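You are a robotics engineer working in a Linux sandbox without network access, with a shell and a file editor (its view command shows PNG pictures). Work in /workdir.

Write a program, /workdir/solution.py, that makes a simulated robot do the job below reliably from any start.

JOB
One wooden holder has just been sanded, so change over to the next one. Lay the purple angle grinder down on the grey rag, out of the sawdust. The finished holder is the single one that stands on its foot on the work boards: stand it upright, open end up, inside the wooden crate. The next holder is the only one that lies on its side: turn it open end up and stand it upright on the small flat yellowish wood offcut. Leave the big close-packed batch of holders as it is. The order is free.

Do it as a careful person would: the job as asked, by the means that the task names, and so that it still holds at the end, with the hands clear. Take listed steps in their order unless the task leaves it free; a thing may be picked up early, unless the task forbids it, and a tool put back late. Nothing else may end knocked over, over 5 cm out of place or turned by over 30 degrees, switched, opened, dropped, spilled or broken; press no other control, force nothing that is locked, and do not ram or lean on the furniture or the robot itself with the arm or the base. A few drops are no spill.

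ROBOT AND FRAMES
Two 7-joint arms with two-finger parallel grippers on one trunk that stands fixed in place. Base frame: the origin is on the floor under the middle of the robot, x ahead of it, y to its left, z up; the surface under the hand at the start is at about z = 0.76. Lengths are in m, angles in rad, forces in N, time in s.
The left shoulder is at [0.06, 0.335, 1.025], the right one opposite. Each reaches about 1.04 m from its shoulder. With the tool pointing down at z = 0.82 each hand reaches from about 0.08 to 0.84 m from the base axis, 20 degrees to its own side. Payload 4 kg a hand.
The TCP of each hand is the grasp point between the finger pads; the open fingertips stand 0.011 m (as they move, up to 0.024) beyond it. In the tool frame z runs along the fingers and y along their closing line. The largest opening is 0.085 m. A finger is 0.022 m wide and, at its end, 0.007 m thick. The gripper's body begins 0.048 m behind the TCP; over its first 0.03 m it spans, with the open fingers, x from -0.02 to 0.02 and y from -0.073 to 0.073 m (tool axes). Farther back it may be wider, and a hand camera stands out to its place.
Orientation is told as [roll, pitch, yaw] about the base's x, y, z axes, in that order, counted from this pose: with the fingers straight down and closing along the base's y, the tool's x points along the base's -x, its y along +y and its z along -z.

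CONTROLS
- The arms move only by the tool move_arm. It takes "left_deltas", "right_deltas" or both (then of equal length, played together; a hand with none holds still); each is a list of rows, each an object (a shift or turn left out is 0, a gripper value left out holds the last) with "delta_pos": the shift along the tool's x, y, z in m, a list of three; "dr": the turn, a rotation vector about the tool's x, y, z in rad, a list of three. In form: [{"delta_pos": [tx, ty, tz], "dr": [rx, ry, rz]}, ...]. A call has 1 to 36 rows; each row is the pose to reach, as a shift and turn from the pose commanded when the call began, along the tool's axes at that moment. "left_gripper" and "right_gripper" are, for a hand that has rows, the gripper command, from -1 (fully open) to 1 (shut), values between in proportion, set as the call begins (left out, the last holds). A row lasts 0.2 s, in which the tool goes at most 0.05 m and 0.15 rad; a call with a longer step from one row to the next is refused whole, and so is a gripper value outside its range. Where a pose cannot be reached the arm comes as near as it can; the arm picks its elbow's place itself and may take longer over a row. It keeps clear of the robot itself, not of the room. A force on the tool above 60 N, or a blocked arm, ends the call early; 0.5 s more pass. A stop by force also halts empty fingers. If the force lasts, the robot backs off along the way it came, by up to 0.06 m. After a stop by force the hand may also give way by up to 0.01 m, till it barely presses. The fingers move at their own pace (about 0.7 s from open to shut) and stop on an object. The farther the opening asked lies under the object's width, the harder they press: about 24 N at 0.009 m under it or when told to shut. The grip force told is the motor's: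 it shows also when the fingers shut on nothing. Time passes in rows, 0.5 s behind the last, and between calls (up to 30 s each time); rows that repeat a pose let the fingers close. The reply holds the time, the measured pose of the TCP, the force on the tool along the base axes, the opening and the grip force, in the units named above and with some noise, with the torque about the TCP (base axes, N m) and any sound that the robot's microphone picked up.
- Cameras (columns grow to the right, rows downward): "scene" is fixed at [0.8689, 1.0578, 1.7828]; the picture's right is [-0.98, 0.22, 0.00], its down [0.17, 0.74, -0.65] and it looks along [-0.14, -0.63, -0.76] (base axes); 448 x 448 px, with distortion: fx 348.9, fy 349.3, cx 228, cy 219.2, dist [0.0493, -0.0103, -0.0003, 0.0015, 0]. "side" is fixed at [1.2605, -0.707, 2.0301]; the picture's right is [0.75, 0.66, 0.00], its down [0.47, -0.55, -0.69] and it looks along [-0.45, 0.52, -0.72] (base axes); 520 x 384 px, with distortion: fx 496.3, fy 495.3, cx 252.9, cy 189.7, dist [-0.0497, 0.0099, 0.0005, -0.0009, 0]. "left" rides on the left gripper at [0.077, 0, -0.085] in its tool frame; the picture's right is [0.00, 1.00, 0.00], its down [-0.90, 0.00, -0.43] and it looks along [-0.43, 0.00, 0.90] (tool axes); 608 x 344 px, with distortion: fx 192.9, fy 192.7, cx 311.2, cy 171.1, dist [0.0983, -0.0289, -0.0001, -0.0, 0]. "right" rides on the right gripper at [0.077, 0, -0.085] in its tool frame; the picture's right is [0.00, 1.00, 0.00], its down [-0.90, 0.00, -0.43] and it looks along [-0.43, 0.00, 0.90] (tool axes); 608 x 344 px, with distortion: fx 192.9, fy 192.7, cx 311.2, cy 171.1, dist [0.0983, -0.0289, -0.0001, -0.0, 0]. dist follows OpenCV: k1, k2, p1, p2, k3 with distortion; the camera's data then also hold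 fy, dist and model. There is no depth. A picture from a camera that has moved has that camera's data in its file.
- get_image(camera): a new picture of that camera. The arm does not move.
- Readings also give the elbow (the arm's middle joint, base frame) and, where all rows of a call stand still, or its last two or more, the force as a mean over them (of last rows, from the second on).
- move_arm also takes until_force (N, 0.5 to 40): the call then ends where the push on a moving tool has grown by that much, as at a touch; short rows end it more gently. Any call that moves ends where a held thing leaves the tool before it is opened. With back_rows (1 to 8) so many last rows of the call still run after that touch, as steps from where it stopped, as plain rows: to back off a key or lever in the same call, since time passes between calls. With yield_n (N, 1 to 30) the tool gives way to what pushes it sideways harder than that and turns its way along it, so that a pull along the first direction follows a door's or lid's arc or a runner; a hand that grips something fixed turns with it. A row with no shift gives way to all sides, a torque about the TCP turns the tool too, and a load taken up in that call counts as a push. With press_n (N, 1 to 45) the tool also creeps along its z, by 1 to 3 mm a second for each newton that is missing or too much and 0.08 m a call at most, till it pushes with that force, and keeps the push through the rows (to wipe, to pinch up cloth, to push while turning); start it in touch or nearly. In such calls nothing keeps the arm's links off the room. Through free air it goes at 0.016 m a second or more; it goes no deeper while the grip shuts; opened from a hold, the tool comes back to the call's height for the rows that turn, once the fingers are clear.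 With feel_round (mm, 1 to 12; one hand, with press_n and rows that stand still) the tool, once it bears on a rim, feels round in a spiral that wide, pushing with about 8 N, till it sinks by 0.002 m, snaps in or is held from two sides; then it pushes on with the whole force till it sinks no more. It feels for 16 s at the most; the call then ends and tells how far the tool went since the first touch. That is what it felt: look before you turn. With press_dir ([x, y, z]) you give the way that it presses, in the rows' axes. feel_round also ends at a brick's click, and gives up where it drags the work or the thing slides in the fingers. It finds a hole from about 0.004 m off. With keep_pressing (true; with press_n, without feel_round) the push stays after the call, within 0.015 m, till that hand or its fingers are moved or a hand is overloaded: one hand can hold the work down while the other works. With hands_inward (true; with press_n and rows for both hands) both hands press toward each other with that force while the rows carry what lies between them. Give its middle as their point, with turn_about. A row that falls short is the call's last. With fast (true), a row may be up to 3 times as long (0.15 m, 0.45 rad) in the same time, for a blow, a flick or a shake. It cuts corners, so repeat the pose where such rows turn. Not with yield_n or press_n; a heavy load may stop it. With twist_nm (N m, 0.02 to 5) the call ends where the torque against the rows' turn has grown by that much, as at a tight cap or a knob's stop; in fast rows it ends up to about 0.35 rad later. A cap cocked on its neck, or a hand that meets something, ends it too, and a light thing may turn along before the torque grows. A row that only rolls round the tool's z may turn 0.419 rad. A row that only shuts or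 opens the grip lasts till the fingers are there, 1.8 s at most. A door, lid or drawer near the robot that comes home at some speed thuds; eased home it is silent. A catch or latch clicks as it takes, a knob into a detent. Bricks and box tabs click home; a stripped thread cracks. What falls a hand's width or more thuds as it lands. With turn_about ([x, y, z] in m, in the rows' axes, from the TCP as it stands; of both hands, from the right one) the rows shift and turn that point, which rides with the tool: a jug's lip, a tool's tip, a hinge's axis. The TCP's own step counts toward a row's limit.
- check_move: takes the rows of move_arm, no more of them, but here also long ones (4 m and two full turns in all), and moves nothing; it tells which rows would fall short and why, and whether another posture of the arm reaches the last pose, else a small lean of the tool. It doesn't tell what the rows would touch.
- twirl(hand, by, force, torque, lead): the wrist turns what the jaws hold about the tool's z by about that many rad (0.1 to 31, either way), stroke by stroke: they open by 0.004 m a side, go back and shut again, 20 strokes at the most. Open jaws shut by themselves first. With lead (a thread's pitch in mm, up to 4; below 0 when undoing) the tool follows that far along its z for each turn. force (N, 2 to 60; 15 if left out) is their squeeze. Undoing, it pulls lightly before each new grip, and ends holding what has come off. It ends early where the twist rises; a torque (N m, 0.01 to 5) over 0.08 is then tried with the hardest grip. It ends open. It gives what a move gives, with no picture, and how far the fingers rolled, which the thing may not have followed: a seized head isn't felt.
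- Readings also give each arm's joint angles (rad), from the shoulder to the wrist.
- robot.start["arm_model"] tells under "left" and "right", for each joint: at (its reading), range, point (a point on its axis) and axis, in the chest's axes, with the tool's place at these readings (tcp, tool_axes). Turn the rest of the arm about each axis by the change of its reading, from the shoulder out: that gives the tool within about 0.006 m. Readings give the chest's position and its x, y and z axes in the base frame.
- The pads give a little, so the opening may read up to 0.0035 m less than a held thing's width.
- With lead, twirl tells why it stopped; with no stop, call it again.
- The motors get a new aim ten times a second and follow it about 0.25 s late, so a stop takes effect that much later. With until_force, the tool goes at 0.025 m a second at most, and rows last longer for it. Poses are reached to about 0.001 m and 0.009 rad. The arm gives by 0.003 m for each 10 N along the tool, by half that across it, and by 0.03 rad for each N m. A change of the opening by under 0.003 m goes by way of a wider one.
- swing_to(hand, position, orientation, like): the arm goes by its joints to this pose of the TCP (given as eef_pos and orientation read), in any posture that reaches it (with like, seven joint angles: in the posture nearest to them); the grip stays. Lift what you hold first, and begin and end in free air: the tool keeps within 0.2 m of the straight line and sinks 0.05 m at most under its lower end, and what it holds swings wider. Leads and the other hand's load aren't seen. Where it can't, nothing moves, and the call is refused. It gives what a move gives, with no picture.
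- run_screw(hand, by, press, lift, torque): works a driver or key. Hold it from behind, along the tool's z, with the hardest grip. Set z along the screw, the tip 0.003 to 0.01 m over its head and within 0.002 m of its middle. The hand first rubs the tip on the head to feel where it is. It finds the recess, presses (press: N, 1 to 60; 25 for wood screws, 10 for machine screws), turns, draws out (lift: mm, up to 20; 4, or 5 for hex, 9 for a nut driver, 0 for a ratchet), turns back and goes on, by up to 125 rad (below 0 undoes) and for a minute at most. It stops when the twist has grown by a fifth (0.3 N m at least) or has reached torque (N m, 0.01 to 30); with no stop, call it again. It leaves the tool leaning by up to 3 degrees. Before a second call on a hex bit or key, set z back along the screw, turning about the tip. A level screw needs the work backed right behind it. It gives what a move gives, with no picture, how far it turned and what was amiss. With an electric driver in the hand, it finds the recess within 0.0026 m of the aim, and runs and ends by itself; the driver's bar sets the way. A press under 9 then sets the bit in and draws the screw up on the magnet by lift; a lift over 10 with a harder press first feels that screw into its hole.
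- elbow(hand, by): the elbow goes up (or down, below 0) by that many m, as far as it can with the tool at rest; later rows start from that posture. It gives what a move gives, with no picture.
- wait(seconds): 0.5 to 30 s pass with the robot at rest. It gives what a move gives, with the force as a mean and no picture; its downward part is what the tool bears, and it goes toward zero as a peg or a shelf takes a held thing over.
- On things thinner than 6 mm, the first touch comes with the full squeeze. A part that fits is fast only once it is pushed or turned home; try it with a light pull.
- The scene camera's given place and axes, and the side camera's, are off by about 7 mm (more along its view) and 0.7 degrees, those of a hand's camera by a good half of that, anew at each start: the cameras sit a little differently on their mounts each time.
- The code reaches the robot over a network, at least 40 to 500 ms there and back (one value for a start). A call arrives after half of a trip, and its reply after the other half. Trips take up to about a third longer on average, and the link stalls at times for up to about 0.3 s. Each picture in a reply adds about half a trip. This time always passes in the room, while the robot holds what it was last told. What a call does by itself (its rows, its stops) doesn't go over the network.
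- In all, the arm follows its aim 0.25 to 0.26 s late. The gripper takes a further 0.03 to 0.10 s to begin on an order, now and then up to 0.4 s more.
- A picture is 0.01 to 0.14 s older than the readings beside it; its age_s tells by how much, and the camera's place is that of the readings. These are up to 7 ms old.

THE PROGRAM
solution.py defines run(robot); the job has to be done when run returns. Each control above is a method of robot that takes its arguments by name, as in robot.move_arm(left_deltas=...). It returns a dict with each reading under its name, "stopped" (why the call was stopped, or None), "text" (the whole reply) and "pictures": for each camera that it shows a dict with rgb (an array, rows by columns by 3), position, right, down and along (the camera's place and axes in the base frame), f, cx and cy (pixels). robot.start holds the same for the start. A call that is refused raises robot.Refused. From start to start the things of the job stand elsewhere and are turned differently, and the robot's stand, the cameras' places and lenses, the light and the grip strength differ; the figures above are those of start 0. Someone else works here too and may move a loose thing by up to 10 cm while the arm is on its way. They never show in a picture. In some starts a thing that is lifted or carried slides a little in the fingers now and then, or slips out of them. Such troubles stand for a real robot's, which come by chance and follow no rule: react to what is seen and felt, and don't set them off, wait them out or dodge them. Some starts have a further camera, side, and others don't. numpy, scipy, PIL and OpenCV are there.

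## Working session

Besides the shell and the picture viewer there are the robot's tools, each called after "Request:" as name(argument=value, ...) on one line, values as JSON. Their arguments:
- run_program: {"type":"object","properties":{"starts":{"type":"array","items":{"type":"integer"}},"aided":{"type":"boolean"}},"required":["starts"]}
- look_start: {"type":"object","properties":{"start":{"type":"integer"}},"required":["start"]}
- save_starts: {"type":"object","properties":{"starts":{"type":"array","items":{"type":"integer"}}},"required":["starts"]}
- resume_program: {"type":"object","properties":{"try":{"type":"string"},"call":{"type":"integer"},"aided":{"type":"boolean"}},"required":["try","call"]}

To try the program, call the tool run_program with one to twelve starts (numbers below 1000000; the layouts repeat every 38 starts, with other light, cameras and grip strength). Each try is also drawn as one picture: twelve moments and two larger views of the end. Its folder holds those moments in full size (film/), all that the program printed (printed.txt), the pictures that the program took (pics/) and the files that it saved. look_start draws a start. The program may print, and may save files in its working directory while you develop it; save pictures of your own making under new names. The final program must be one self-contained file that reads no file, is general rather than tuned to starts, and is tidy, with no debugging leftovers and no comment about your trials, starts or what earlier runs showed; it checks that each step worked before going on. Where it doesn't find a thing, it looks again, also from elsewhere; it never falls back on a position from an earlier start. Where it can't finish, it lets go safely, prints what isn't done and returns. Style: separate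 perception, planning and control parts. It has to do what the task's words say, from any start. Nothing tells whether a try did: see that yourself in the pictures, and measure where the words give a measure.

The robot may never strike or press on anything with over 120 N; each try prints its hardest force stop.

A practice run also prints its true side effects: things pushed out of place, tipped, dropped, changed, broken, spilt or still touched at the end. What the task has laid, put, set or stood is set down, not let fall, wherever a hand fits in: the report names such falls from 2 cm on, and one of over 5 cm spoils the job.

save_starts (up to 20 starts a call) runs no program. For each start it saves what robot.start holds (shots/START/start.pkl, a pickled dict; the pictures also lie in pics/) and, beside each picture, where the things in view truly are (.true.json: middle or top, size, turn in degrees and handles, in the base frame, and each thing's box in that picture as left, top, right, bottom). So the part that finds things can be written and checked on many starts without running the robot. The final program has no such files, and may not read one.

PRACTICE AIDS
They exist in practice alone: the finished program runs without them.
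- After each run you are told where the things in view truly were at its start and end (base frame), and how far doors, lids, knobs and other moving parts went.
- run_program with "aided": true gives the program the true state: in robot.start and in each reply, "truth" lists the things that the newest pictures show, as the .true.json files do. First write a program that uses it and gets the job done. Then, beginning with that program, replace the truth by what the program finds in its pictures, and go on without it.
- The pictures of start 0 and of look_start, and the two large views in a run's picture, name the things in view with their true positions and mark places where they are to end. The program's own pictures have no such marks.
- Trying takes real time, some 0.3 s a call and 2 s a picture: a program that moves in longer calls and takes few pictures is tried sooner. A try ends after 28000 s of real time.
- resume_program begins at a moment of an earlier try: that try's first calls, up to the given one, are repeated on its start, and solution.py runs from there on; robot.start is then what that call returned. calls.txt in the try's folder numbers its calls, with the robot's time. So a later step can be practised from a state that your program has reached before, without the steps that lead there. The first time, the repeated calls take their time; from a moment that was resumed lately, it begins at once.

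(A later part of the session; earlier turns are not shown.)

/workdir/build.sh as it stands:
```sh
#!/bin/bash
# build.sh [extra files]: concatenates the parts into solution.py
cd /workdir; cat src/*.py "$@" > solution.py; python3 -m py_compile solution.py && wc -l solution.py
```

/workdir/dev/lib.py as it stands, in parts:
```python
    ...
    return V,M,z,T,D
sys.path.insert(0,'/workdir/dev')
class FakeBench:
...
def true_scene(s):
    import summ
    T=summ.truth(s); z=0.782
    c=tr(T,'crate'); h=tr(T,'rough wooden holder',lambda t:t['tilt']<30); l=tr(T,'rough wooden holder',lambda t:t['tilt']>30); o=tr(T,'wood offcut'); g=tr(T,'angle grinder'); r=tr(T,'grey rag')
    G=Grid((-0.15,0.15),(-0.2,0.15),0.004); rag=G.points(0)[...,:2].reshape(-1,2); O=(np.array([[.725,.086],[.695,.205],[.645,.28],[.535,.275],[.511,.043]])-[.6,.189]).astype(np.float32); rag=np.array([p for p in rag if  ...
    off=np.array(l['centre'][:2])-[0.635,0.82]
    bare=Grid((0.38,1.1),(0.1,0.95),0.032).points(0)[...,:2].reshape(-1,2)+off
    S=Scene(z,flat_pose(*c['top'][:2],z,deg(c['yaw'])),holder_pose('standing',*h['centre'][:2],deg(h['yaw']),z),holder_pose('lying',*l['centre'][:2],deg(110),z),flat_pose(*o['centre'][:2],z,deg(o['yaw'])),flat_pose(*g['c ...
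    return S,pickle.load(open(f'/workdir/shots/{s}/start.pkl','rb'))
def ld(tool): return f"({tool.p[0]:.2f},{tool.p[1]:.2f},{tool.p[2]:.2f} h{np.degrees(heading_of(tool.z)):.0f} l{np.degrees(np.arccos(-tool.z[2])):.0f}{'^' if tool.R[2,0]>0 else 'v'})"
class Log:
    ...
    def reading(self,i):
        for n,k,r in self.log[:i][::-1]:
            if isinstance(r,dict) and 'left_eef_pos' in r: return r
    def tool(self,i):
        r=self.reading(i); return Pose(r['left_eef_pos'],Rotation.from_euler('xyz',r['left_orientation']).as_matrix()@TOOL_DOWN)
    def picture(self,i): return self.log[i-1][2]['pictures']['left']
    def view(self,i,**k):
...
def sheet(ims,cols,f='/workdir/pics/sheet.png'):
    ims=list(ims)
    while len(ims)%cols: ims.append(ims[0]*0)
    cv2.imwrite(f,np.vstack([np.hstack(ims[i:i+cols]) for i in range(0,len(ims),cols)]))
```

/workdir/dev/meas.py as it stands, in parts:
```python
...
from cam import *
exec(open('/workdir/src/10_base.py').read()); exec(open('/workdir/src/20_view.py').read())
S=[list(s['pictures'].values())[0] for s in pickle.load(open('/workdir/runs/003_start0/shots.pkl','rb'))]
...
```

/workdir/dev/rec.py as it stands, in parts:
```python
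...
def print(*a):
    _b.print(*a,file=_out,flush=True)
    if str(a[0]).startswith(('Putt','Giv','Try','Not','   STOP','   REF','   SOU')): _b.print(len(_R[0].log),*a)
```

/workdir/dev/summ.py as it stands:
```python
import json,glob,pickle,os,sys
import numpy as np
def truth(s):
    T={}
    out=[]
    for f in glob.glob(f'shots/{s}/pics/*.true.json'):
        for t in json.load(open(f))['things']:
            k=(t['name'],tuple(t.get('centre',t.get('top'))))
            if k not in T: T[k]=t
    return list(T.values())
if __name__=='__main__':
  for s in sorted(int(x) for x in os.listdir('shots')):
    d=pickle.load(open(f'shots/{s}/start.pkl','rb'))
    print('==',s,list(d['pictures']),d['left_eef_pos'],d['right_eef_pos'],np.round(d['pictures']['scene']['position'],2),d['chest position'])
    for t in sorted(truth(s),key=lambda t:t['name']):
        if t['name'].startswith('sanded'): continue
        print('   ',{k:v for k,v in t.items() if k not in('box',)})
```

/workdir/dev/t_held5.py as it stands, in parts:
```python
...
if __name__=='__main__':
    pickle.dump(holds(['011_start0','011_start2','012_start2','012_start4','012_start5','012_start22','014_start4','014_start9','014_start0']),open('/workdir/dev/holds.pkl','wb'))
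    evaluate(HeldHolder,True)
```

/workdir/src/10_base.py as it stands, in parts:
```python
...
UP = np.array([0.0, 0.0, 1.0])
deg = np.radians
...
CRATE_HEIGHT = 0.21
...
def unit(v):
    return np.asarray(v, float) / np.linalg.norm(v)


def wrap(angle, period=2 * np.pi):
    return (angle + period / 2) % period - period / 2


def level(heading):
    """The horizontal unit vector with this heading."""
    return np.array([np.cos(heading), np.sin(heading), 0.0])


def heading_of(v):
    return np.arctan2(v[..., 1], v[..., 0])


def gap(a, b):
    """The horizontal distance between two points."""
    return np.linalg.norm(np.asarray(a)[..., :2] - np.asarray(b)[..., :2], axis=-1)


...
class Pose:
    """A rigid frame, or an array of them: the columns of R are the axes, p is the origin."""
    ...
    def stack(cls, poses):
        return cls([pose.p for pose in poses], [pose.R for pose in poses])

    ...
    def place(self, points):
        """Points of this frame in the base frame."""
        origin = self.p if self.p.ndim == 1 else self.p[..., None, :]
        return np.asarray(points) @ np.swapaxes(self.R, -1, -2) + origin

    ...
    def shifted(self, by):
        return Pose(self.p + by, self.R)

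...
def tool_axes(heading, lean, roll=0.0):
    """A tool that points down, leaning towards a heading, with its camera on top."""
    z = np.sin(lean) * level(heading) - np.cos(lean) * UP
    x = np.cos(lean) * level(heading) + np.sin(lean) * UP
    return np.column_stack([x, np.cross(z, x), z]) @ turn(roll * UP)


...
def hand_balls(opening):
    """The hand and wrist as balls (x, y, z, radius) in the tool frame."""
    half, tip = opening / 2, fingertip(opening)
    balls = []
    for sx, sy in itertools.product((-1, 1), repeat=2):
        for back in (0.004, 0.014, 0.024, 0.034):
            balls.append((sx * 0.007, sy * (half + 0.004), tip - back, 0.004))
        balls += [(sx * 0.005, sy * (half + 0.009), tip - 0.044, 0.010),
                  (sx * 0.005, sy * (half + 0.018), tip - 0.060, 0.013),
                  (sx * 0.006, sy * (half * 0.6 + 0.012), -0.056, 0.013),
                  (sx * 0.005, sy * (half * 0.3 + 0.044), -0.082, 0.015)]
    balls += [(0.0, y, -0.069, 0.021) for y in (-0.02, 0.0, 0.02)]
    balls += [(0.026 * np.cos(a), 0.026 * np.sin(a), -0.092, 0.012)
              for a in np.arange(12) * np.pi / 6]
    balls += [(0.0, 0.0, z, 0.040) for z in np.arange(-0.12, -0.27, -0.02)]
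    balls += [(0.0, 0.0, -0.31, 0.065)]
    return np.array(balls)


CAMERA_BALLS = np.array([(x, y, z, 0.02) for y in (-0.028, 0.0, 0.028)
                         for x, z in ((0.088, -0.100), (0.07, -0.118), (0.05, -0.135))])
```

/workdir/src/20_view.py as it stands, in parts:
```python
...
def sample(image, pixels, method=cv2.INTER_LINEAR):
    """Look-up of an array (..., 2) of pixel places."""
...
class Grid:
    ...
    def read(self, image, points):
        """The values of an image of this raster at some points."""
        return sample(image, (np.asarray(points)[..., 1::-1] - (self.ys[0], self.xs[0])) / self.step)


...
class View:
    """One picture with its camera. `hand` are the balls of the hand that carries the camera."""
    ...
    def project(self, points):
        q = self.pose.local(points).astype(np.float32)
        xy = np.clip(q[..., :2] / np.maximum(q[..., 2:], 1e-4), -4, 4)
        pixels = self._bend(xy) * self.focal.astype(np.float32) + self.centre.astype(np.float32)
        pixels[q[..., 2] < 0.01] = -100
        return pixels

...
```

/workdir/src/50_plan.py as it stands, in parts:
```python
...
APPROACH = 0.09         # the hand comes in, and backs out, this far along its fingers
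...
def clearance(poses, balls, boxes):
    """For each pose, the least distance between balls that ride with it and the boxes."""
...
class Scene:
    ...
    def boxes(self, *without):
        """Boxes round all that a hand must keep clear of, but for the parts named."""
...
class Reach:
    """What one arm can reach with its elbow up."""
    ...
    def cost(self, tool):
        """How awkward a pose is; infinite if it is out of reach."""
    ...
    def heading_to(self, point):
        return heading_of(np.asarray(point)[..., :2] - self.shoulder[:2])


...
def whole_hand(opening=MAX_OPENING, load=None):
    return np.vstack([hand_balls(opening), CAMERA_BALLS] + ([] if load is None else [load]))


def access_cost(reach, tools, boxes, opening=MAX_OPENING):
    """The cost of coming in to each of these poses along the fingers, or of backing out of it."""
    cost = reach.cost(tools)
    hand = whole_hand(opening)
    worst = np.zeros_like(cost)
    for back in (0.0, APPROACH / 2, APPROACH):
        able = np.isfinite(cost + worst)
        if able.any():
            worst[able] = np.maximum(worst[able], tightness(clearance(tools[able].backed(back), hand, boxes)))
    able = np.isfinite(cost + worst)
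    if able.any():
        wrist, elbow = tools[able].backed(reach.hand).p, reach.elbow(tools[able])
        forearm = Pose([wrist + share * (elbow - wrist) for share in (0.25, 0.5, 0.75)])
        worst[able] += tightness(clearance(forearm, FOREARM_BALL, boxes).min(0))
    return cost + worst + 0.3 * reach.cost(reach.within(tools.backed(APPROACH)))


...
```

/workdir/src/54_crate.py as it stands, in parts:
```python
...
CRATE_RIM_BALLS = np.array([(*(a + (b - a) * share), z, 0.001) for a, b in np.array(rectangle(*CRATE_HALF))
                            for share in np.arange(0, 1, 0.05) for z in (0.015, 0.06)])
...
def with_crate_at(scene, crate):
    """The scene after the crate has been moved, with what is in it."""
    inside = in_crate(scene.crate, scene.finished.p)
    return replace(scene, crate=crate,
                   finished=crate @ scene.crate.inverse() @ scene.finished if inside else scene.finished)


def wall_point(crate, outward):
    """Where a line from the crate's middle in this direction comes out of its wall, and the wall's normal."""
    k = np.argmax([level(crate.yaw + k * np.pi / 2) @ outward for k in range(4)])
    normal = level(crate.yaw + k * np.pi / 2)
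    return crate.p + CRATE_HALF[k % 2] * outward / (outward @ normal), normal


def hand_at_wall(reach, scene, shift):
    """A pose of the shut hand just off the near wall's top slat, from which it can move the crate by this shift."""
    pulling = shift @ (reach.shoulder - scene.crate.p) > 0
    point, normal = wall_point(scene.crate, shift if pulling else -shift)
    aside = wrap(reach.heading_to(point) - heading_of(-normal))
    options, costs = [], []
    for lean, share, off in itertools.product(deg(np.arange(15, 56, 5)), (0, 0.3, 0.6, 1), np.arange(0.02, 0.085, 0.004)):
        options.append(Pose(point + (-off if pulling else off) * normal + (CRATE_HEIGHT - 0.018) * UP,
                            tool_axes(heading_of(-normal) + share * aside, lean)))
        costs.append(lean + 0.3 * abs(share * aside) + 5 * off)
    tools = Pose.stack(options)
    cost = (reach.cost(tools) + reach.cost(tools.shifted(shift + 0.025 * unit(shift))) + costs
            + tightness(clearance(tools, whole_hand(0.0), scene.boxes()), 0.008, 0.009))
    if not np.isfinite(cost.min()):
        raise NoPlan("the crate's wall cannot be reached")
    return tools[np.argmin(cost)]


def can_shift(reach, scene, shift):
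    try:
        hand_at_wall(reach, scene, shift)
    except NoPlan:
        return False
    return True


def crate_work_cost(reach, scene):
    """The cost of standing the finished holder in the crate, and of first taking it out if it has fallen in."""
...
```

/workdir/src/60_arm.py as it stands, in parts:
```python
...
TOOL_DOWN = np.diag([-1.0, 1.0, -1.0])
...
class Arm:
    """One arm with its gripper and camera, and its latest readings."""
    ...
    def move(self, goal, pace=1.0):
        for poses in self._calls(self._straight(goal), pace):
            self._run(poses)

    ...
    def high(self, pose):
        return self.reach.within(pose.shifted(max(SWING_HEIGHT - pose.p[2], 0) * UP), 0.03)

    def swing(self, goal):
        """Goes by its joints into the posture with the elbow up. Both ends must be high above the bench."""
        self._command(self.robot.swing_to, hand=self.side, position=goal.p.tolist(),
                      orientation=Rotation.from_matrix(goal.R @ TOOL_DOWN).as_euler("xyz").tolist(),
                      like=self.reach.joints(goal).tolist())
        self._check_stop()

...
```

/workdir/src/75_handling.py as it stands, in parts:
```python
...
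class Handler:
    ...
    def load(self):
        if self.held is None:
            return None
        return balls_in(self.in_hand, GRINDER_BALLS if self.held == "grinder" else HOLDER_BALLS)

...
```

View /workdir/pics/sheet.png

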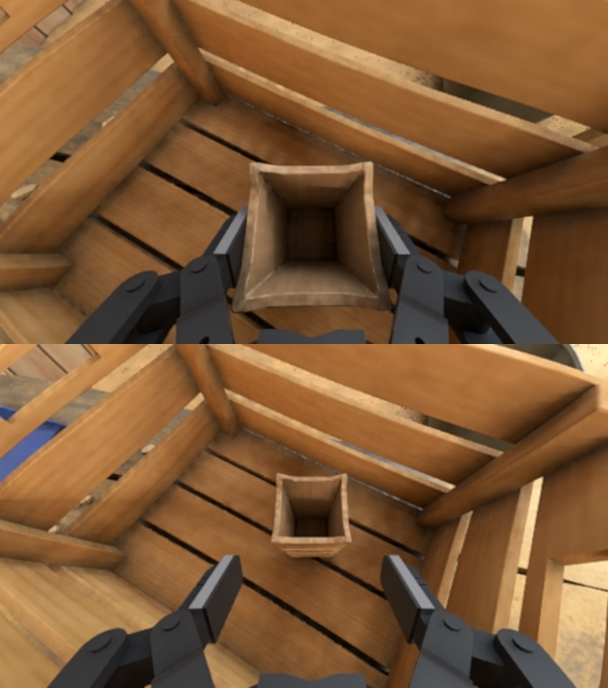

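```bash
cd /workdir && python3 - <<'E'
import sys; sys.path.insert(0,'/workdir/dev')
from lib import *
ims=[]
for s in (0,1,2,3,5,6,7,8,9,10,11,12):
    try: st=pickle.load(open(f'/workdir/shots/{s}/start.pkl','rb'))
    except: continue
    for cam in ('scene','side'):
        if cam not in st['pictures']: continue
        v=View(st['pictures'][cam],np.zeros((0,4)))
        t=Pose(st['left_eef_pos'],Rotation.from_euler('xyz',st['left_orientation']).as_matrix()@TOOL_DOWN)
        c=v.project(t.place([(0,0,-0.17)]))[0]; h,w=v.rgb.shape[:2]; R=62
        if not(R<c[0]<w-R and R<c[1]<h-R): continue
        k=3.2; x0,y0=int(c[0]-R),int(c[1]-R)
        im=cv2.resize(np.ascontiguousarray(v.rgb[y0:y0+2*R,x0:x0+2*R,::-1]).astype(np.uint8),None,fx=k,fy=k,interpolation=cv2.INTER_CUBIC)
        side=unit(np.cross(t.z,v.pose.p-t.p))
        for z in np.arange(-0.10,-0.33,-0.02):
            for r,col in ((0.04,(0,255,0)),(-0.04,(0,255,0))):
                q=(v.project(t.place([(0,0,z)])+r*side)[0]-(x0,y0)+.5)*k
                cv2.circle(im,(int(q[0]),int(q[1])),1,col,-1)
        cv2.putText(im,f'{s} {cam} {np.round(t.R.T@side,1)}',(3,12),0,0.4,(0,255,255)); ims.append(im)
print(len(ims)); sheet(ims[:6],3)
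E
```

```text
19
```

View /workdir/pics/sheet.png

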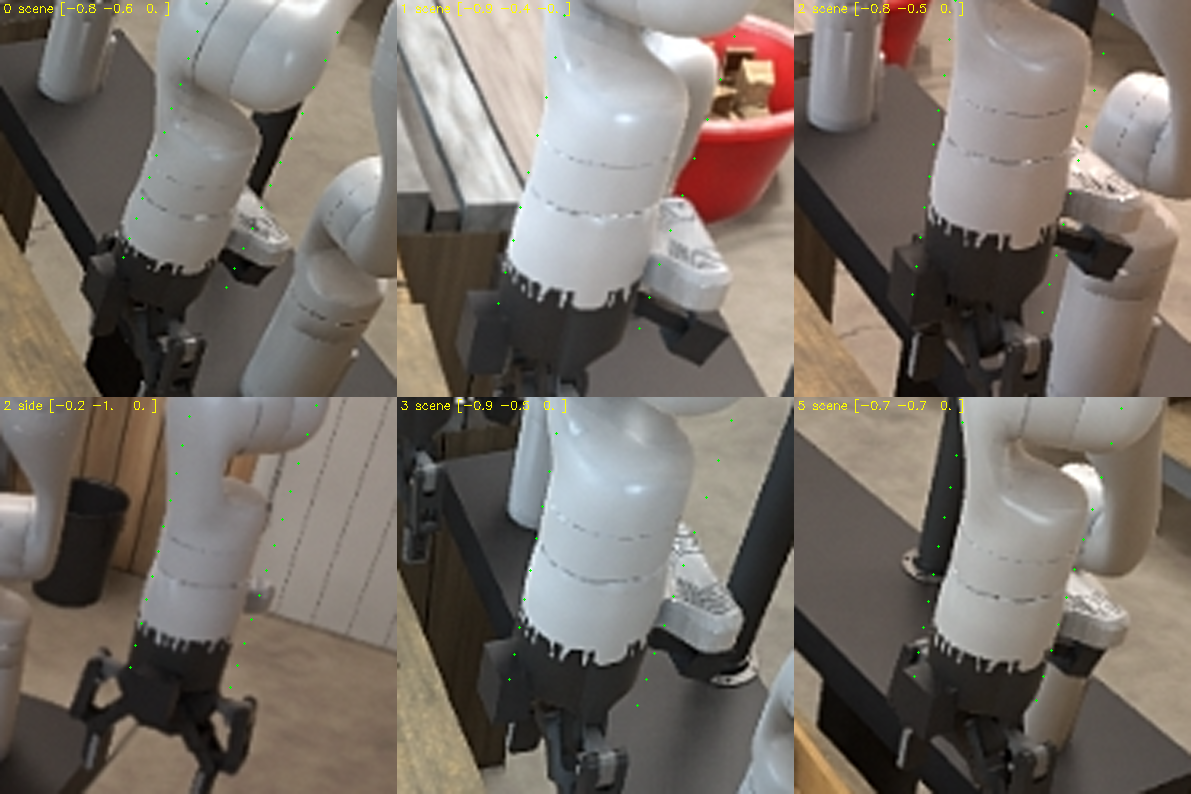

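```bash
cd /workdir && cat > dev/exp_hand.py <<'E'


def run(robot):
    import pickle
    L,R=Arm(robot,'left'),Arm(robot,'right'); out=[]
    for arm in (L,R): arm.move(arm.high(arm.pose))
    for arm in (R,L): arm.swing(arm.home)
    R.move(Pose((0.55,-0.16,1.02),tool_axes(0,0)))
    L.move(Pose((0.55,0.30,1.12),tool_axes(deg(-45),deg(45))))
    L.move(Pose((0.55,0.08,1.10),tool_axes(deg(-90),deg(105))))
    for h in (0,45,90,-45,-90):
        try: R.move(Pose((0.55,-0.16,1.02),tool_axes(deg(h),0)))
        except Trouble as e: print(e)
        out.append((robot.get_image(camera='left')['pictures']['left'],R.pose.p,R.pose.R,R.width))
    pickle.dump(out,open('hand.pkl','wb'))
E
./build.sh dev/exp_hand.py
```

```text
2434 solution.py
```

Request:
run_program(starts=[0], aided=true)

```text
start 0: the program ran to its end; ended at 54 s after 18 calls; force stops 0; side effects: none; picture: runs/016_start0/film.png
truly, at the start (base frame, m): angle grinder middle [0.764, -0.038, 0.816], turned -4.0 degrees; grey rag middle [0.6, 0.189, 0.795]; rough wooden holder middle [1.019, 0.22, 0.841], turned -29.0 degrees; crate top [0.883, 0.653, 0.794], turned 83.0 degrees; rough wooden holder middle [0.635, 0.82, 0.814], turned -160.0 degrees; wood offcut middle [0.509, 0.427, 0.793], turned -111.0 degrees; sanded wooden holder middle [0.381, -0.44, 0.819], turned -89.0 degrees; sanded wooden holder middle [0.453, -0.454, 0.819], turned 91.0 degrees; sanded wooden holder middle [0.453, -0.374, 0.819], turned 179.0 degrees; sanded wooden holder middle [0.384, -0.526, 0.819], turned 0.0 degrees; sanded wooden holder middle [0.456, -0.535, 0.819], turned 0.0 degrees; sanded wooden holder middle [0.529, -0.461, 0.819], turned -180.0 degrees; sanded wooden holder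 middle [0.388, -0.607, 0.819], turned -90.0 degrees; sanded wooden holder middle [0.533, -0.537, 0.819], turned -90.0 degrees; sanded wooden holder middle [0.461, -0.613, 0.819], turned -91.0 degrees; sanded wooden holder middle [0.605, -0.452, 0.819], turned -90.0 degrees
truly, at the end (base frame, m): angle grinder middle [0.764, -0.038, 0.816], turned -4.0 degrees; grey rag middle [0.6, 0.189, 0.795]; rough wooden holder middle [1.019, 0.22, 0.841], turned -29.0 degrees; crate top [0.883, 0.653, 0.794], turned 83.0 degrees; rough wooden holder middle [0.635, 0.82, 0.814], turned -160.0 degrees; wood offcut middle [0.509, 0.427, 0.793], turned -111.0 degrees; speed dial middle [0.689, -0.068, 0.807], turned to 90.0 degrees (shut 0.0, open 180.0); sanded wooden holder middle [0.453, -0.374, 0.819], turned 179.0 degrees; grinder switch middle [0.798, -0.046, 0.85], slid to -0.0 (shut 0.0, open 0.012); sanded wooden holder middle [0.605, -0.452, 0.819], turned -90.0 degrees; sanded wooden holder middle [0.529, -0.461, 0.819], turned -180.0 degrees; sanded wooden holder middle [0.453, -0.454, 0.819], turned 91.0 degrees; sanded wooden holder middle [0.687, -0.456, 0.819], turned -90.0 degrees; sanded wooden holder middle [0.381, -0.44, 0.819], turned -89.0 degrees; spindle lock button middle [0.88, -0.077, 0.819], slid to -0.0 (shut 0.0, open 0.004); sanding pad middle [0.885, 0.017, 0.831], turned to -0.0 degrees (shut 0.0, open 360.0)
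truly, parts that move: speed dial turns from 0 (shut) to 180 (open) degrees: 90 at the start, 90 to 90 on the way, 90 at the end; grinder switch slides from 0 (shut) to 12 (open) mm: -0 at the start, -0 to -0 on the way, -0 at the end; spindle lock button slides from 0 (shut) to 4 (open) mm: -0 at the start, -0 to -0 on the way, -0 at the end; sanding pad turns from 0 (shut) to 360 (open) degrees: -0 at the start, -0 to -0 on the way, -0 at the end
```

```bash
cd /workdir && ./build.sh dev/rec.py; cat > dev/t_hand.py <<'E'
import sys; sys.path.insert(0,'/workdir/dev')
from lib import *
D=pickle.load(open('/workdir/runs/016_start0/hand.pkl','rb')); M=Log('014_start0').M; ims=[]
for k in (0,2,4):
    pic,p,R,w=D[k]; t=Pose(p,R); v=View(pic,np.zeros((0,4))); v.pose=v.given@M
    n=t.R.T@(v.pose.p-t.p); ax=0 if abs(n[1])>abs(n[0]) else 1
    a=np.arange(-0.11,0.11,0.0005); z=np.arange(-0.33,0.03,0.0005)
    P=np.zeros((len(z),len(a),3)); P[...,ax]=a[None]; P[...,2]=z[:,None]
    im=np.ascontiguousarray(np.clip(255*(sample(v.rgb,v.project(t.place(P.reshape(-1,3))).reshape(len(z),len(a),2))[...,::-1]/255)**0.6,0,255)).astype(np.uint8)
    for b in whole_hand(w):
        cv2.circle(im,(int((b[ax]+0.11)/0.0005),int((b[2]+0.33)/0.0005)),int(b[3]/0.0005),(0,200,0),1)
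    for zz in np.arange(-0.3,0.01,0.05): cv2.putText(im,f'{zz:.2f}',(0,int((zz+0.33)/0.0005)),0,0.4,(0,255,255))
    cv2.putText(im,f'{"xy"[ax]} cam {n.round(2)}',(40,12),0,0.45,(0,255,255)); ims.append(im)
sheet(ims,3)
E
python3 dev/t_hand.py
```

```text
2490 solution.py
```

View /workdir/pics/sheet.png

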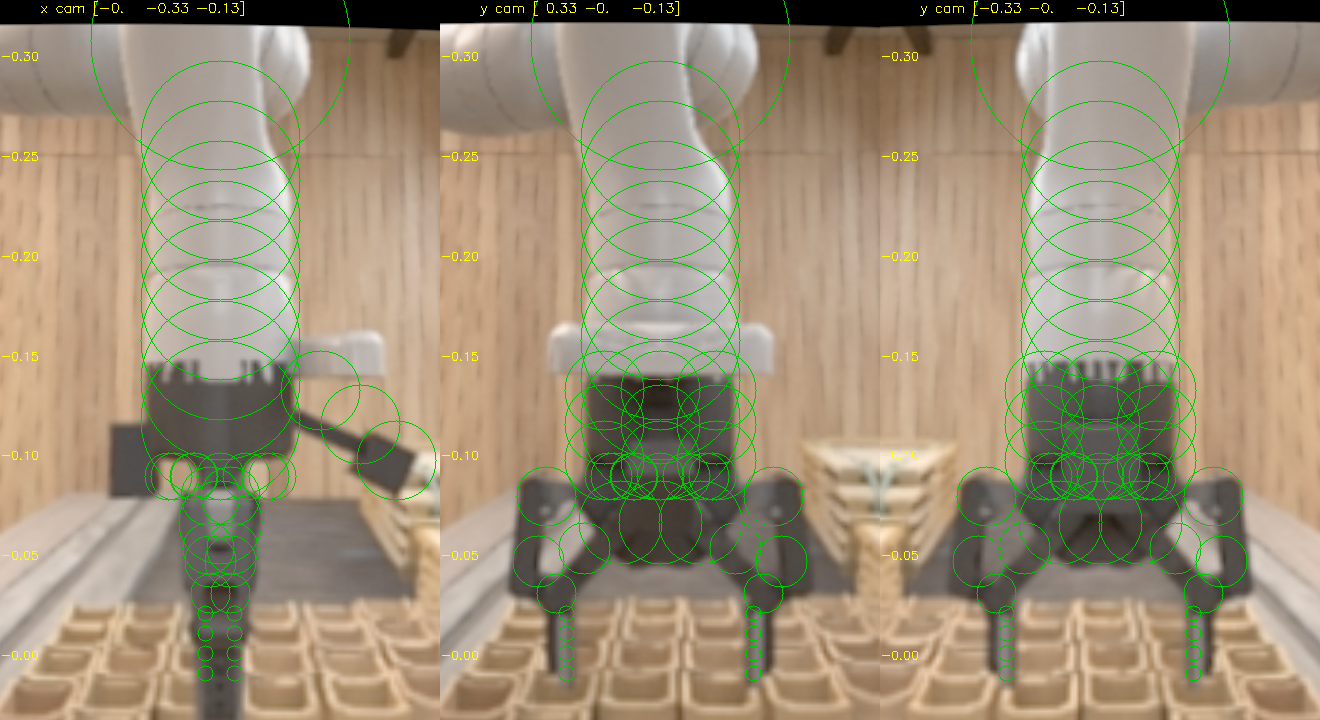

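```bash
cd /workdir && python3 - <<'E'
def sub(f,a,b,n=1):
    s=open(f).read(); assert s.count(a)==n,(f,a,s.count(a)); open(f,'w').write(s.replace(a,b))
sub('src/10_base.py','''        for back in (0.004, 0.014, 0.024, 0.034):
            balls.append((sx * 0.007, sy * (half + 0.004), tip - back, 0.004))
        balls += [(sx * 0.005, sy * (half + 0.009), tip - 0.044, 0.010),
                  (sx * 0.005, sy * (half + 0.018), tip - 0.060, 0.013),
                  (sx * 0.006, sy * (half * 0.6 + 0.012), -0.056, 0.013),
                  (sx * 0.005, sy * (half * 0.3 + 0.044), -0.082, 0.015)]
''','''        for back, radius in ((0.004, 0.004), (0.014, 0.005), (0.024, 0.005), (0.034, 0.005)):
            balls.append((sx * (0.011 - radius), sy * (half + radius), tip - back, radius))
        balls += [(sx * 0.005, sy * (half + 0.009), tip - 0.044, 0.010),
                  (sx * 0.005, sy * (half + 0.019), tip - 0.054, 0.013),
                  (sx * 0.006, sy * (half * 0.6 + 0.012), -0.056, 0.013),
                  (sx * 0.005, sy * (half * 0.3 + 0.044), -0.079, 0.016),
                  (-0.043, sy * 0.009, -0.099 + sx * 0.009, 0.012)]
''')
sub('src/10_base.py','''CAMERA_BALLS = np.array([(x, y, z, 0.02) for y in (-0.028, 0.0, 0.028)
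                         for x, z in ((0.088, -0.100), (0.07, -0.118), (0.05, -0.135))])''','''CAMERA_BALLS = np.array([(x, side * y, z, 0.02) for side in (-1, 0, 1)
                         for x, y, z in ((0.085, 0.015, -0.096), (0.06, 0.0, -0.11), (0.056, 0.03, -0.15))])''')
sub('src/50_plan.py','''for back in (0.0, APPROACH / 2, APPROACH):''','''for back in np.linspace(0, APPROACH, 4):''')
E
python3 dev/t_hand.py; (python3 dev/t_plan.py 0 1 2 3 4 5 6 7 8 9 10 11 12 13 > /tmp/p1.txt 2>&1 & python3 dev/t_plan.py 14 15 16 17 18 19 20 21 22 23 24 25 26 27 > /tmp/p2.txt 2>&1; wait; cat /tmp/p1.txt /tmp/p2.txt | sed 's/| g (.*)>\[[^]]*\] \(-*[0-9]*\) /g\1 /')
```

```text
0 | pull 0.00 1s | f place (1.02,0.22,0.88 h-21 l55^) s8 | n rest (0.64,0.80,0.81 h106 l23^) s4 | n place (0.57,0.71,0.81 h-120 l7v) s0 g46 15s
1 | pull 0.00 1s | f place (0.97,0.19,0.88 h18 l50^) s4 | n rest (0.64,0.80,0.82 h110 l33^) s0 | n place (0.57,0.74,0.83 h-60 l17^) s0 g-64 12s
2 | pull 0.10 8s | f place (0.76,0.23,0.88 h-32 l35^) s0 | n rest (0.64,0.80,0.82 h110 l33^) s0 | n place (0.59,0.77,0.82 h-60 l7^) s0 g-64 20s
3 | pull 0.00 2s | f place (0.87,0.12,0.88 h-29 l30^) s0 | n rest (0.64,0.80,0.82 h106 l23^) s4 | n place (0.38,0.90,0.83 h-30 l17^) s0 g-64 20s
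4 | NEXT FIRST | the crate's floor is out of reach, and there is no room to draw it nearer | n slide (0.69,0.84,0.82 h91 l44^) s14 | n rest (0.63,0.80,0.82 h110 l33^) s0 | n place (0.65,0.60,0.83 h-75 l17^) s0 g-64 15s
5 | pull 0.00 5s | f place (0.90,0.29,0.88 h40 l40^) s0 | n slide (0.64,0.82,0.83 h85 l14^) s6 | n rest (0.55,0.87,0.81 h110 l13^) s0 | n place (0.44,0.87,0.83 h-30 l17^) s0 g-54 25s
6 | pull 0.00 1s | f place (0.90,0.12,0.88 h12 l40^) s0 | n rest (0.64,0.80,0.82 h110 l33^) s0 | n place (0.59,0.73,0.82 h-60 l7^) s0 g-64 13s
7 | pull 0.00 1s | f place (0.93,0.14,0.88 h21 l45^) s8 | n rest (0.64,0.80,0.82 h110 l33^) s0 | n place (0.51,0.84,0.83 h-45 l17^) s0 g-64 10s
8 | pull 0.00 1s | f place (0.85,0.13,0.88 h16 l35^) s0 | n rest (0.64,0.80,0.81 h110 l23^) s0 | n place (0.49,0.86,0.82 h-45 l7^) s0 g46 15s
9 | pull 0.10 5s | f place (0.85,0.16,0.87 h-16 l25^) s0 | n rest (0.64,0.80,0.82 h110 l33^) s0 | n place (0.56,0.77,0.82 h-60 l7^) s0 g46 19s
10 | pull 0.00 3s | f place (0.90,0.18,0.88 h22 l35^) s0 | n slide (0.64,0.82,0.83 h85 l14^) s6 | n rest (0.58,0.81,0.81 h110 l13^) s0 | n place (0.52,0.83,0.82 h-45 l7^) s0 g-54 22s
11 | pull 0.00 1s | f place (0.85,0.10,0.88 h6 l35^) s0 | n rest (0.64,0.80,0.82 h110 l33^) s0 | n place (0.56,0.77,0.82 h-60 l7^) s0 g-64 12s
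12 | pull 0.06 4s | f place (0.84,0.15,0.88 h44 l40^) s0 | n rest (0.64,0.80,0.82 h110 l33^) s0 | n place (0.57,0.74,0.83 h-60 l17^) s0 g46 16s
13 | pull 0.00 1s | f place (0.75,0.11,0.88 h-18 l35^) s0 | n rest (0.64,0.80,0.82 h110 l33^) s0 | n place (0.60,0.61,0.81 h-105 l7v) s0 g46 13s
14 | pull 0.08 3s | f place (0.80,0.23,0.88 h-34 l35^) s0 | n rest (0.64,0.80,0.82 h110 l33^) s0 | n place (0.51,0.80,0.81 h-60 l7v) s0 g-64 19s
15 | pull 0.00 1s | f rest (0.87,0.13,0.88 h39 l50^) s0 | f place (0.64,0.42,0.88 h-15 l35^) s0 | n rest (0.64,0.80,0.82 h110 l33^) s0 | n place (0.56,0.77,0.82 h-60 l7^) s0 g-64 20s
16 | pull 0.14 4s | f rest (1.00,0.18,0.85 h18 l70^) s0 | f place (0.83,0.26,0.87 h-30 l25^) s0 | n rest (0.64,0.80,0.82 h110 l33^) s0 | n place (0.56,0.77,0.82 h-60 l7^) s0 g-64 21s
17 | pull 0.12 10s | f place (1.01,0.12,0.88 h-17 l55^) s0 | n rest (0.64,0.80,0.82 h110 l33^) s0 | n place (0.60,0.71,0.83 h-60 l17^) s0 g-64 25s
18 | pull 0.14 5s | f place (0.98,0.13,0.88 h0 l50^) s0 | n rest (0.64,0.80,0.82 h110 l33^) s0 | n place (0.56,0.77,0.82 h-60 l7^) s0 g-64 17s
19 | pull 0.00 1s | f rest (0.97,0.14,0.88 h25 l70^) s4 | f place (0.83,0.16,0.88 h-45 l35^) s0 | n rest (0.64,0.80,0.82 h110 l33^) s0 | n place (0.48,0.84,0.81 h-60 l7v) s0 g-64 20s
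20 | pull 0.00 1s | f place (0.89,0.11,0.88 h-22 l50^) s0 | n slide (0.63,0.85,0.83 h85 l14^) s6 | n place (0.57,0.77,0.81 h-70 l7v) s0 g-64 12s
21 | pull 0.00 1s | f rest (1.04,0.17,0.84 h-23 l80^) s0 | f place (0.92,0.20,0.88 h-30 l45^) s0 | n rest (0.64,0.80,0.82 h110 l33^) s0 | n place (0.59,0.77,0.82 h-60 l7^) s0 g-64 16s
22 | pull 0.00 1s | f place (0.93,0.23,0.88 h-32 l40^) s0 | n slide (0.69,0.82,0.83 h67 l18^) s12 | n rest (0.62,0.74,0.81 h110 l3^) s0 | n place (0.59,0.64,0.81 h-150 l7v) s0 g-64 18s
23 | pull 0.08 5s | f rest (1.02,0.15,0.85 h-33 l70^) s8 | f place (0.89,0.15,0.88 h-15 l35^) s0 | n rest (0.64,0.77,0.81 h110 l13^) s0 | n place (0.55,0.78,0.82 h-45 l7^) s0 g-64 19s
24 | pull 0.08 3s | f place (0.95,0.22,0.88 h-44 l50^) s4 | n rest (0.64,0.77,0.81 h110 l13^) s0 | n place (0.51,0.79,0.81 h-105 l7v) s0 g-64 13s
25 | pull 0.00 1s | f rest (1.05,0.20,0.88 h-18 l65^) s4 | f place (0.89,0.20,0.88 h0 l35^) s0 | n rest (0.64,0.80,0.81 h110 l23^) s0 | n place (0.49,0.86,0.82 h-45 l7^) s0 g-64 16s
26 | pull 0.08 4s | f place (0.76,0.14,0.88 h-35 l30^) s0 | n rest (0.65,0.78,0.81 h110 l23^) s0 | n place (0.57,0.74,0.83 h-60 l17^) s0 g46 16s
27 | pull 0.00 1s | f place (0.76,0.10,0.88 h0 l40^) s0 | n rest (0.64,0.80,0.82 h110 l33^) s0 | n place (0.56,0.77,0.82 h-60 l7^) s0 g46 13s
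```

View /workdir/pics/sheet.png

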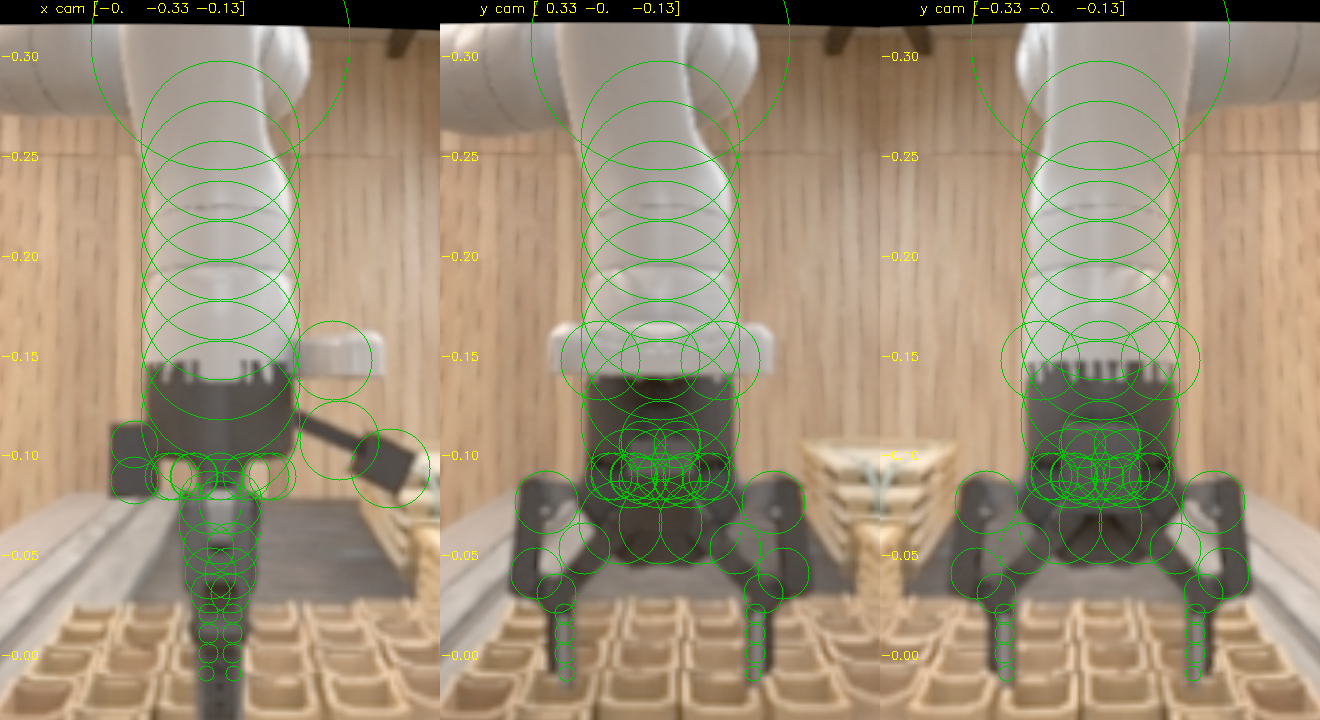

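```bash
cd /workdir && python3 - <<'E'
import sys; sys.path.insert(0,'/workdir/dev')
from lib import *
import summ
for s in range(28):
    S,st=true_scene(s); R=Reach(st,'left'); d=gap(S.crate.p,R.shoulder)
    if d>0.94: print(s,S.crate.p.round(3),round(np.degrees(S.crate.yaw)),d.round(3))
S,st=true_scene(4); R=Reach(st,'left')
towards=unit((R.shoulder-S.crate.p)*(1,1,0))
for k in range(4):
    n=level(S.crate.yaw+k*np.pi/2)
    if n@towards<0.4: continue
    print(n.round(2),can_shift(R,S,0.02*n))
    point,normal=wall_point(S.crate,n); aside=wrap(R.heading_to(point)-heading_of(-normal))
    for lean in range(35,76,5):
        tools=Pose.stack([Pose(point-off*normal+(CRATE_HEIGHT-0.018)*UP,tool_axes(heading_of(-normal)+aside*0.3,deg(lean))) for off in np.arange(0.02,0.13,0.01)])
        print(lean,np.round(R.cost(tools),1),np.round(clearance(tools,whole_hand(0.0),S.boxes())*1000))
    for dist in np.arange(0.1,0.25,0.02): print(round(dist,2),crate_work_cost(R,with_crate_at(S,S.crate.shifted(dist*n))),clearance(S.crate.shifted(dist*n),CRATE_RIM_BALLS,S.boxes('crate','bench')))
E
```

```text
2 [0.97  0.626 0.782] -115 0.958
4 [1.042 0.579 0.782] 105 1.017
14 [0.966 0.647 0.782] -77 0.959
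16 [0.995 0.624 0.782] 87 0.977
17 [0.983 0.581 0.782] -105 0.952
18 [1.004 0.487 0.782] -81 0.958
20 [0.933 0.705 0.782] 4 0.947
21 [0.98  0.548 0.782] -6 0.946
24 [0.972 0.604 0.782] -163 0.95
[-0.97 -0.26  0.  ] False
35 [inf inf inf inf inf inf inf inf inf inf inf] [-14.  -9.  -5.   4.  14.  19.  20.  19.  19.  21.  26.]
40 [0.1 0.4 inf inf inf inf inf inf inf inf inf] [-13. -11.  -8.   2.   9.  14.  14.  11.  11.  12.  17.]
45 [0.  0.  0.1 0.3 inf inf inf inf inf inf inf] [-12. -13. -10.   0.   5.   9.   9.   4.   3.   4.   9.]
50 [0.  0.  0.  0.  0.  0.2 0.4 inf inf inf inf] [-12. -16. -11.  -1.   0.   4.   6.  -2.  -5.  -5.   1.]
55 [0.2 0.1 0.1 0.1 0.  0.  0.  0.2 0.4 inf inf] [-12. -16. -13.  -4.  -4.  -0.   3.  -4. -14. -12.  -3.]
60 [0.4 0.3 0.3 0.3 0.2 0.2 0.2 0.1 0.1 0.2 0.5] [-14. -15. -14.  -8.  -8.  -5.  -3.  -6. -13. -13. -13.]
65 [0.4 0.4 0.4 0.4 0.5 0.4 0.4 0.3 0.3 0.2 0.3] [-14. -14. -14. -10. -13. -10.  -9.  -9. -15. -14. -16.]
70 [0.4 0.4 0.4 0.4 0.4 0.4 0.4 0.4 0.4 0.5 0.4] [-13. -16. -15.  -8. -17. -15. -15. -11. -18. -17. -17.]
75 [0.4 0.4 0.4 0.4 0.4 0.4 0.4 0.4 0.4 0.4 0.4] [-12. -15. -15. -10. -17. -21. -20. -16. -19. -26. -27.]
0.1 inf 0.08301778700447954
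0.12 inf 0.08258887321518277
0.14 1.275583833096063 0.08245783916228423
0.16 0.562925468278098 0.06441906515714459
0.18 0.2115582253478748 0.04446052934716134
0.2 0.043706701223819165 0.024501993537178024
0.22 0.040090297794933505 0.004543457727194806
0.24 1.9097118797373802e-18 -0.014127891879624613
```

```bash
cd /workdir && python3 - <<'E'
def sub(f,a,b,n=1):
    s=open(f).read(); assert s.count(a)==n,(f,a,s.count(a)); open(f,'w').write(s.replace(a,b))
sub('src/54_crate.py','''    for lean, share, off in itertools.product(deg(np.arange(15, 56, 5)), (0, 0.3, 0.6, 1), np.arange(0.02, 0.085, 0.004)):
        options.append(Pose(point + (-off if pulling else off) * normal + (CRATE_HEIGHT - 0.018) * UP,
                            tool_axes(heading_of(-normal) + share * aside, lean)))
        costs.append(lean + 0.3 * abs(share * aside) + 5 * off)
''','''    for lean, share, off, depth in itertools.product(deg(np.arange(15, 56, 5)), (0, 0.3, 0.6, 1),
                                                     np.arange(0.02, 0.085, 0.004), (0.018, 0.012, 0.006)):
        options.append(Pose(point + (-off if pulling else off) * normal + (CRATE_HEIGHT - depth) * UP,
                            tool_axes(heading_of(-normal) + share * aside, lean)))
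        costs.append(lean + 0.3 * abs(share * aside) + 5 * off - 40 * depth)
''')
E
python3 - <<'E'
import sys; sys.path.insert(0,'/workdir/dev')
from lib import *
S,st=true_scene(4); R=Reach(st,'left')
n=level(S.crate.yaw+np.pi/2)
for extra in (0,0.01,0.02,0.03,0.04,0.05):
    try: t=hand_at_wall(R,replace(S,crate=S.crate.shifted(-extra*n)),0.18*n); print(extra,ld(t),t.p.round(3))
    except Trouble as e: print(extra,e)
E
python3 dev/t_plan.py 4 | cut -c1-300; ./build.sh dev/rec.py
```

```text
0 (0.96,0.56,0.99 h14 l50^) [0.955 0.556 0.986]
0.01 (0.97,0.56,0.99 h14 l55^) [0.972 0.56  0.986]
0.02 (0.98,0.56,0.99 h14 l55^) [0.982 0.563 0.986]
0.03 (0.99,0.57,0.99 h14 l55^) [0.992 0.566 0.986]
0.04 (0.99,0.57,0.99 h14 l55^) [0.994 0.566 0.986]
0.05 the crate's wall cannot be reached
4 | pull 0.20 6s | f place (0.86,0.19,0.88 h38 l40^) s0 | n slide (0.69,0.84,0.82 h91 l44^) s14 | n rest (0.63,0.80,0.82 h110 l33^) s0 | n place (0.65,0.60,0.83 h-75 l17^) s0 | g (0.78,0.02,0.82 h-4 l20^)>[0.574 0.013] -4 | g (0.60,0.01,0.82 h-4 l20^)>[0.656 0.234] -64 23s
2492 solution.py
```

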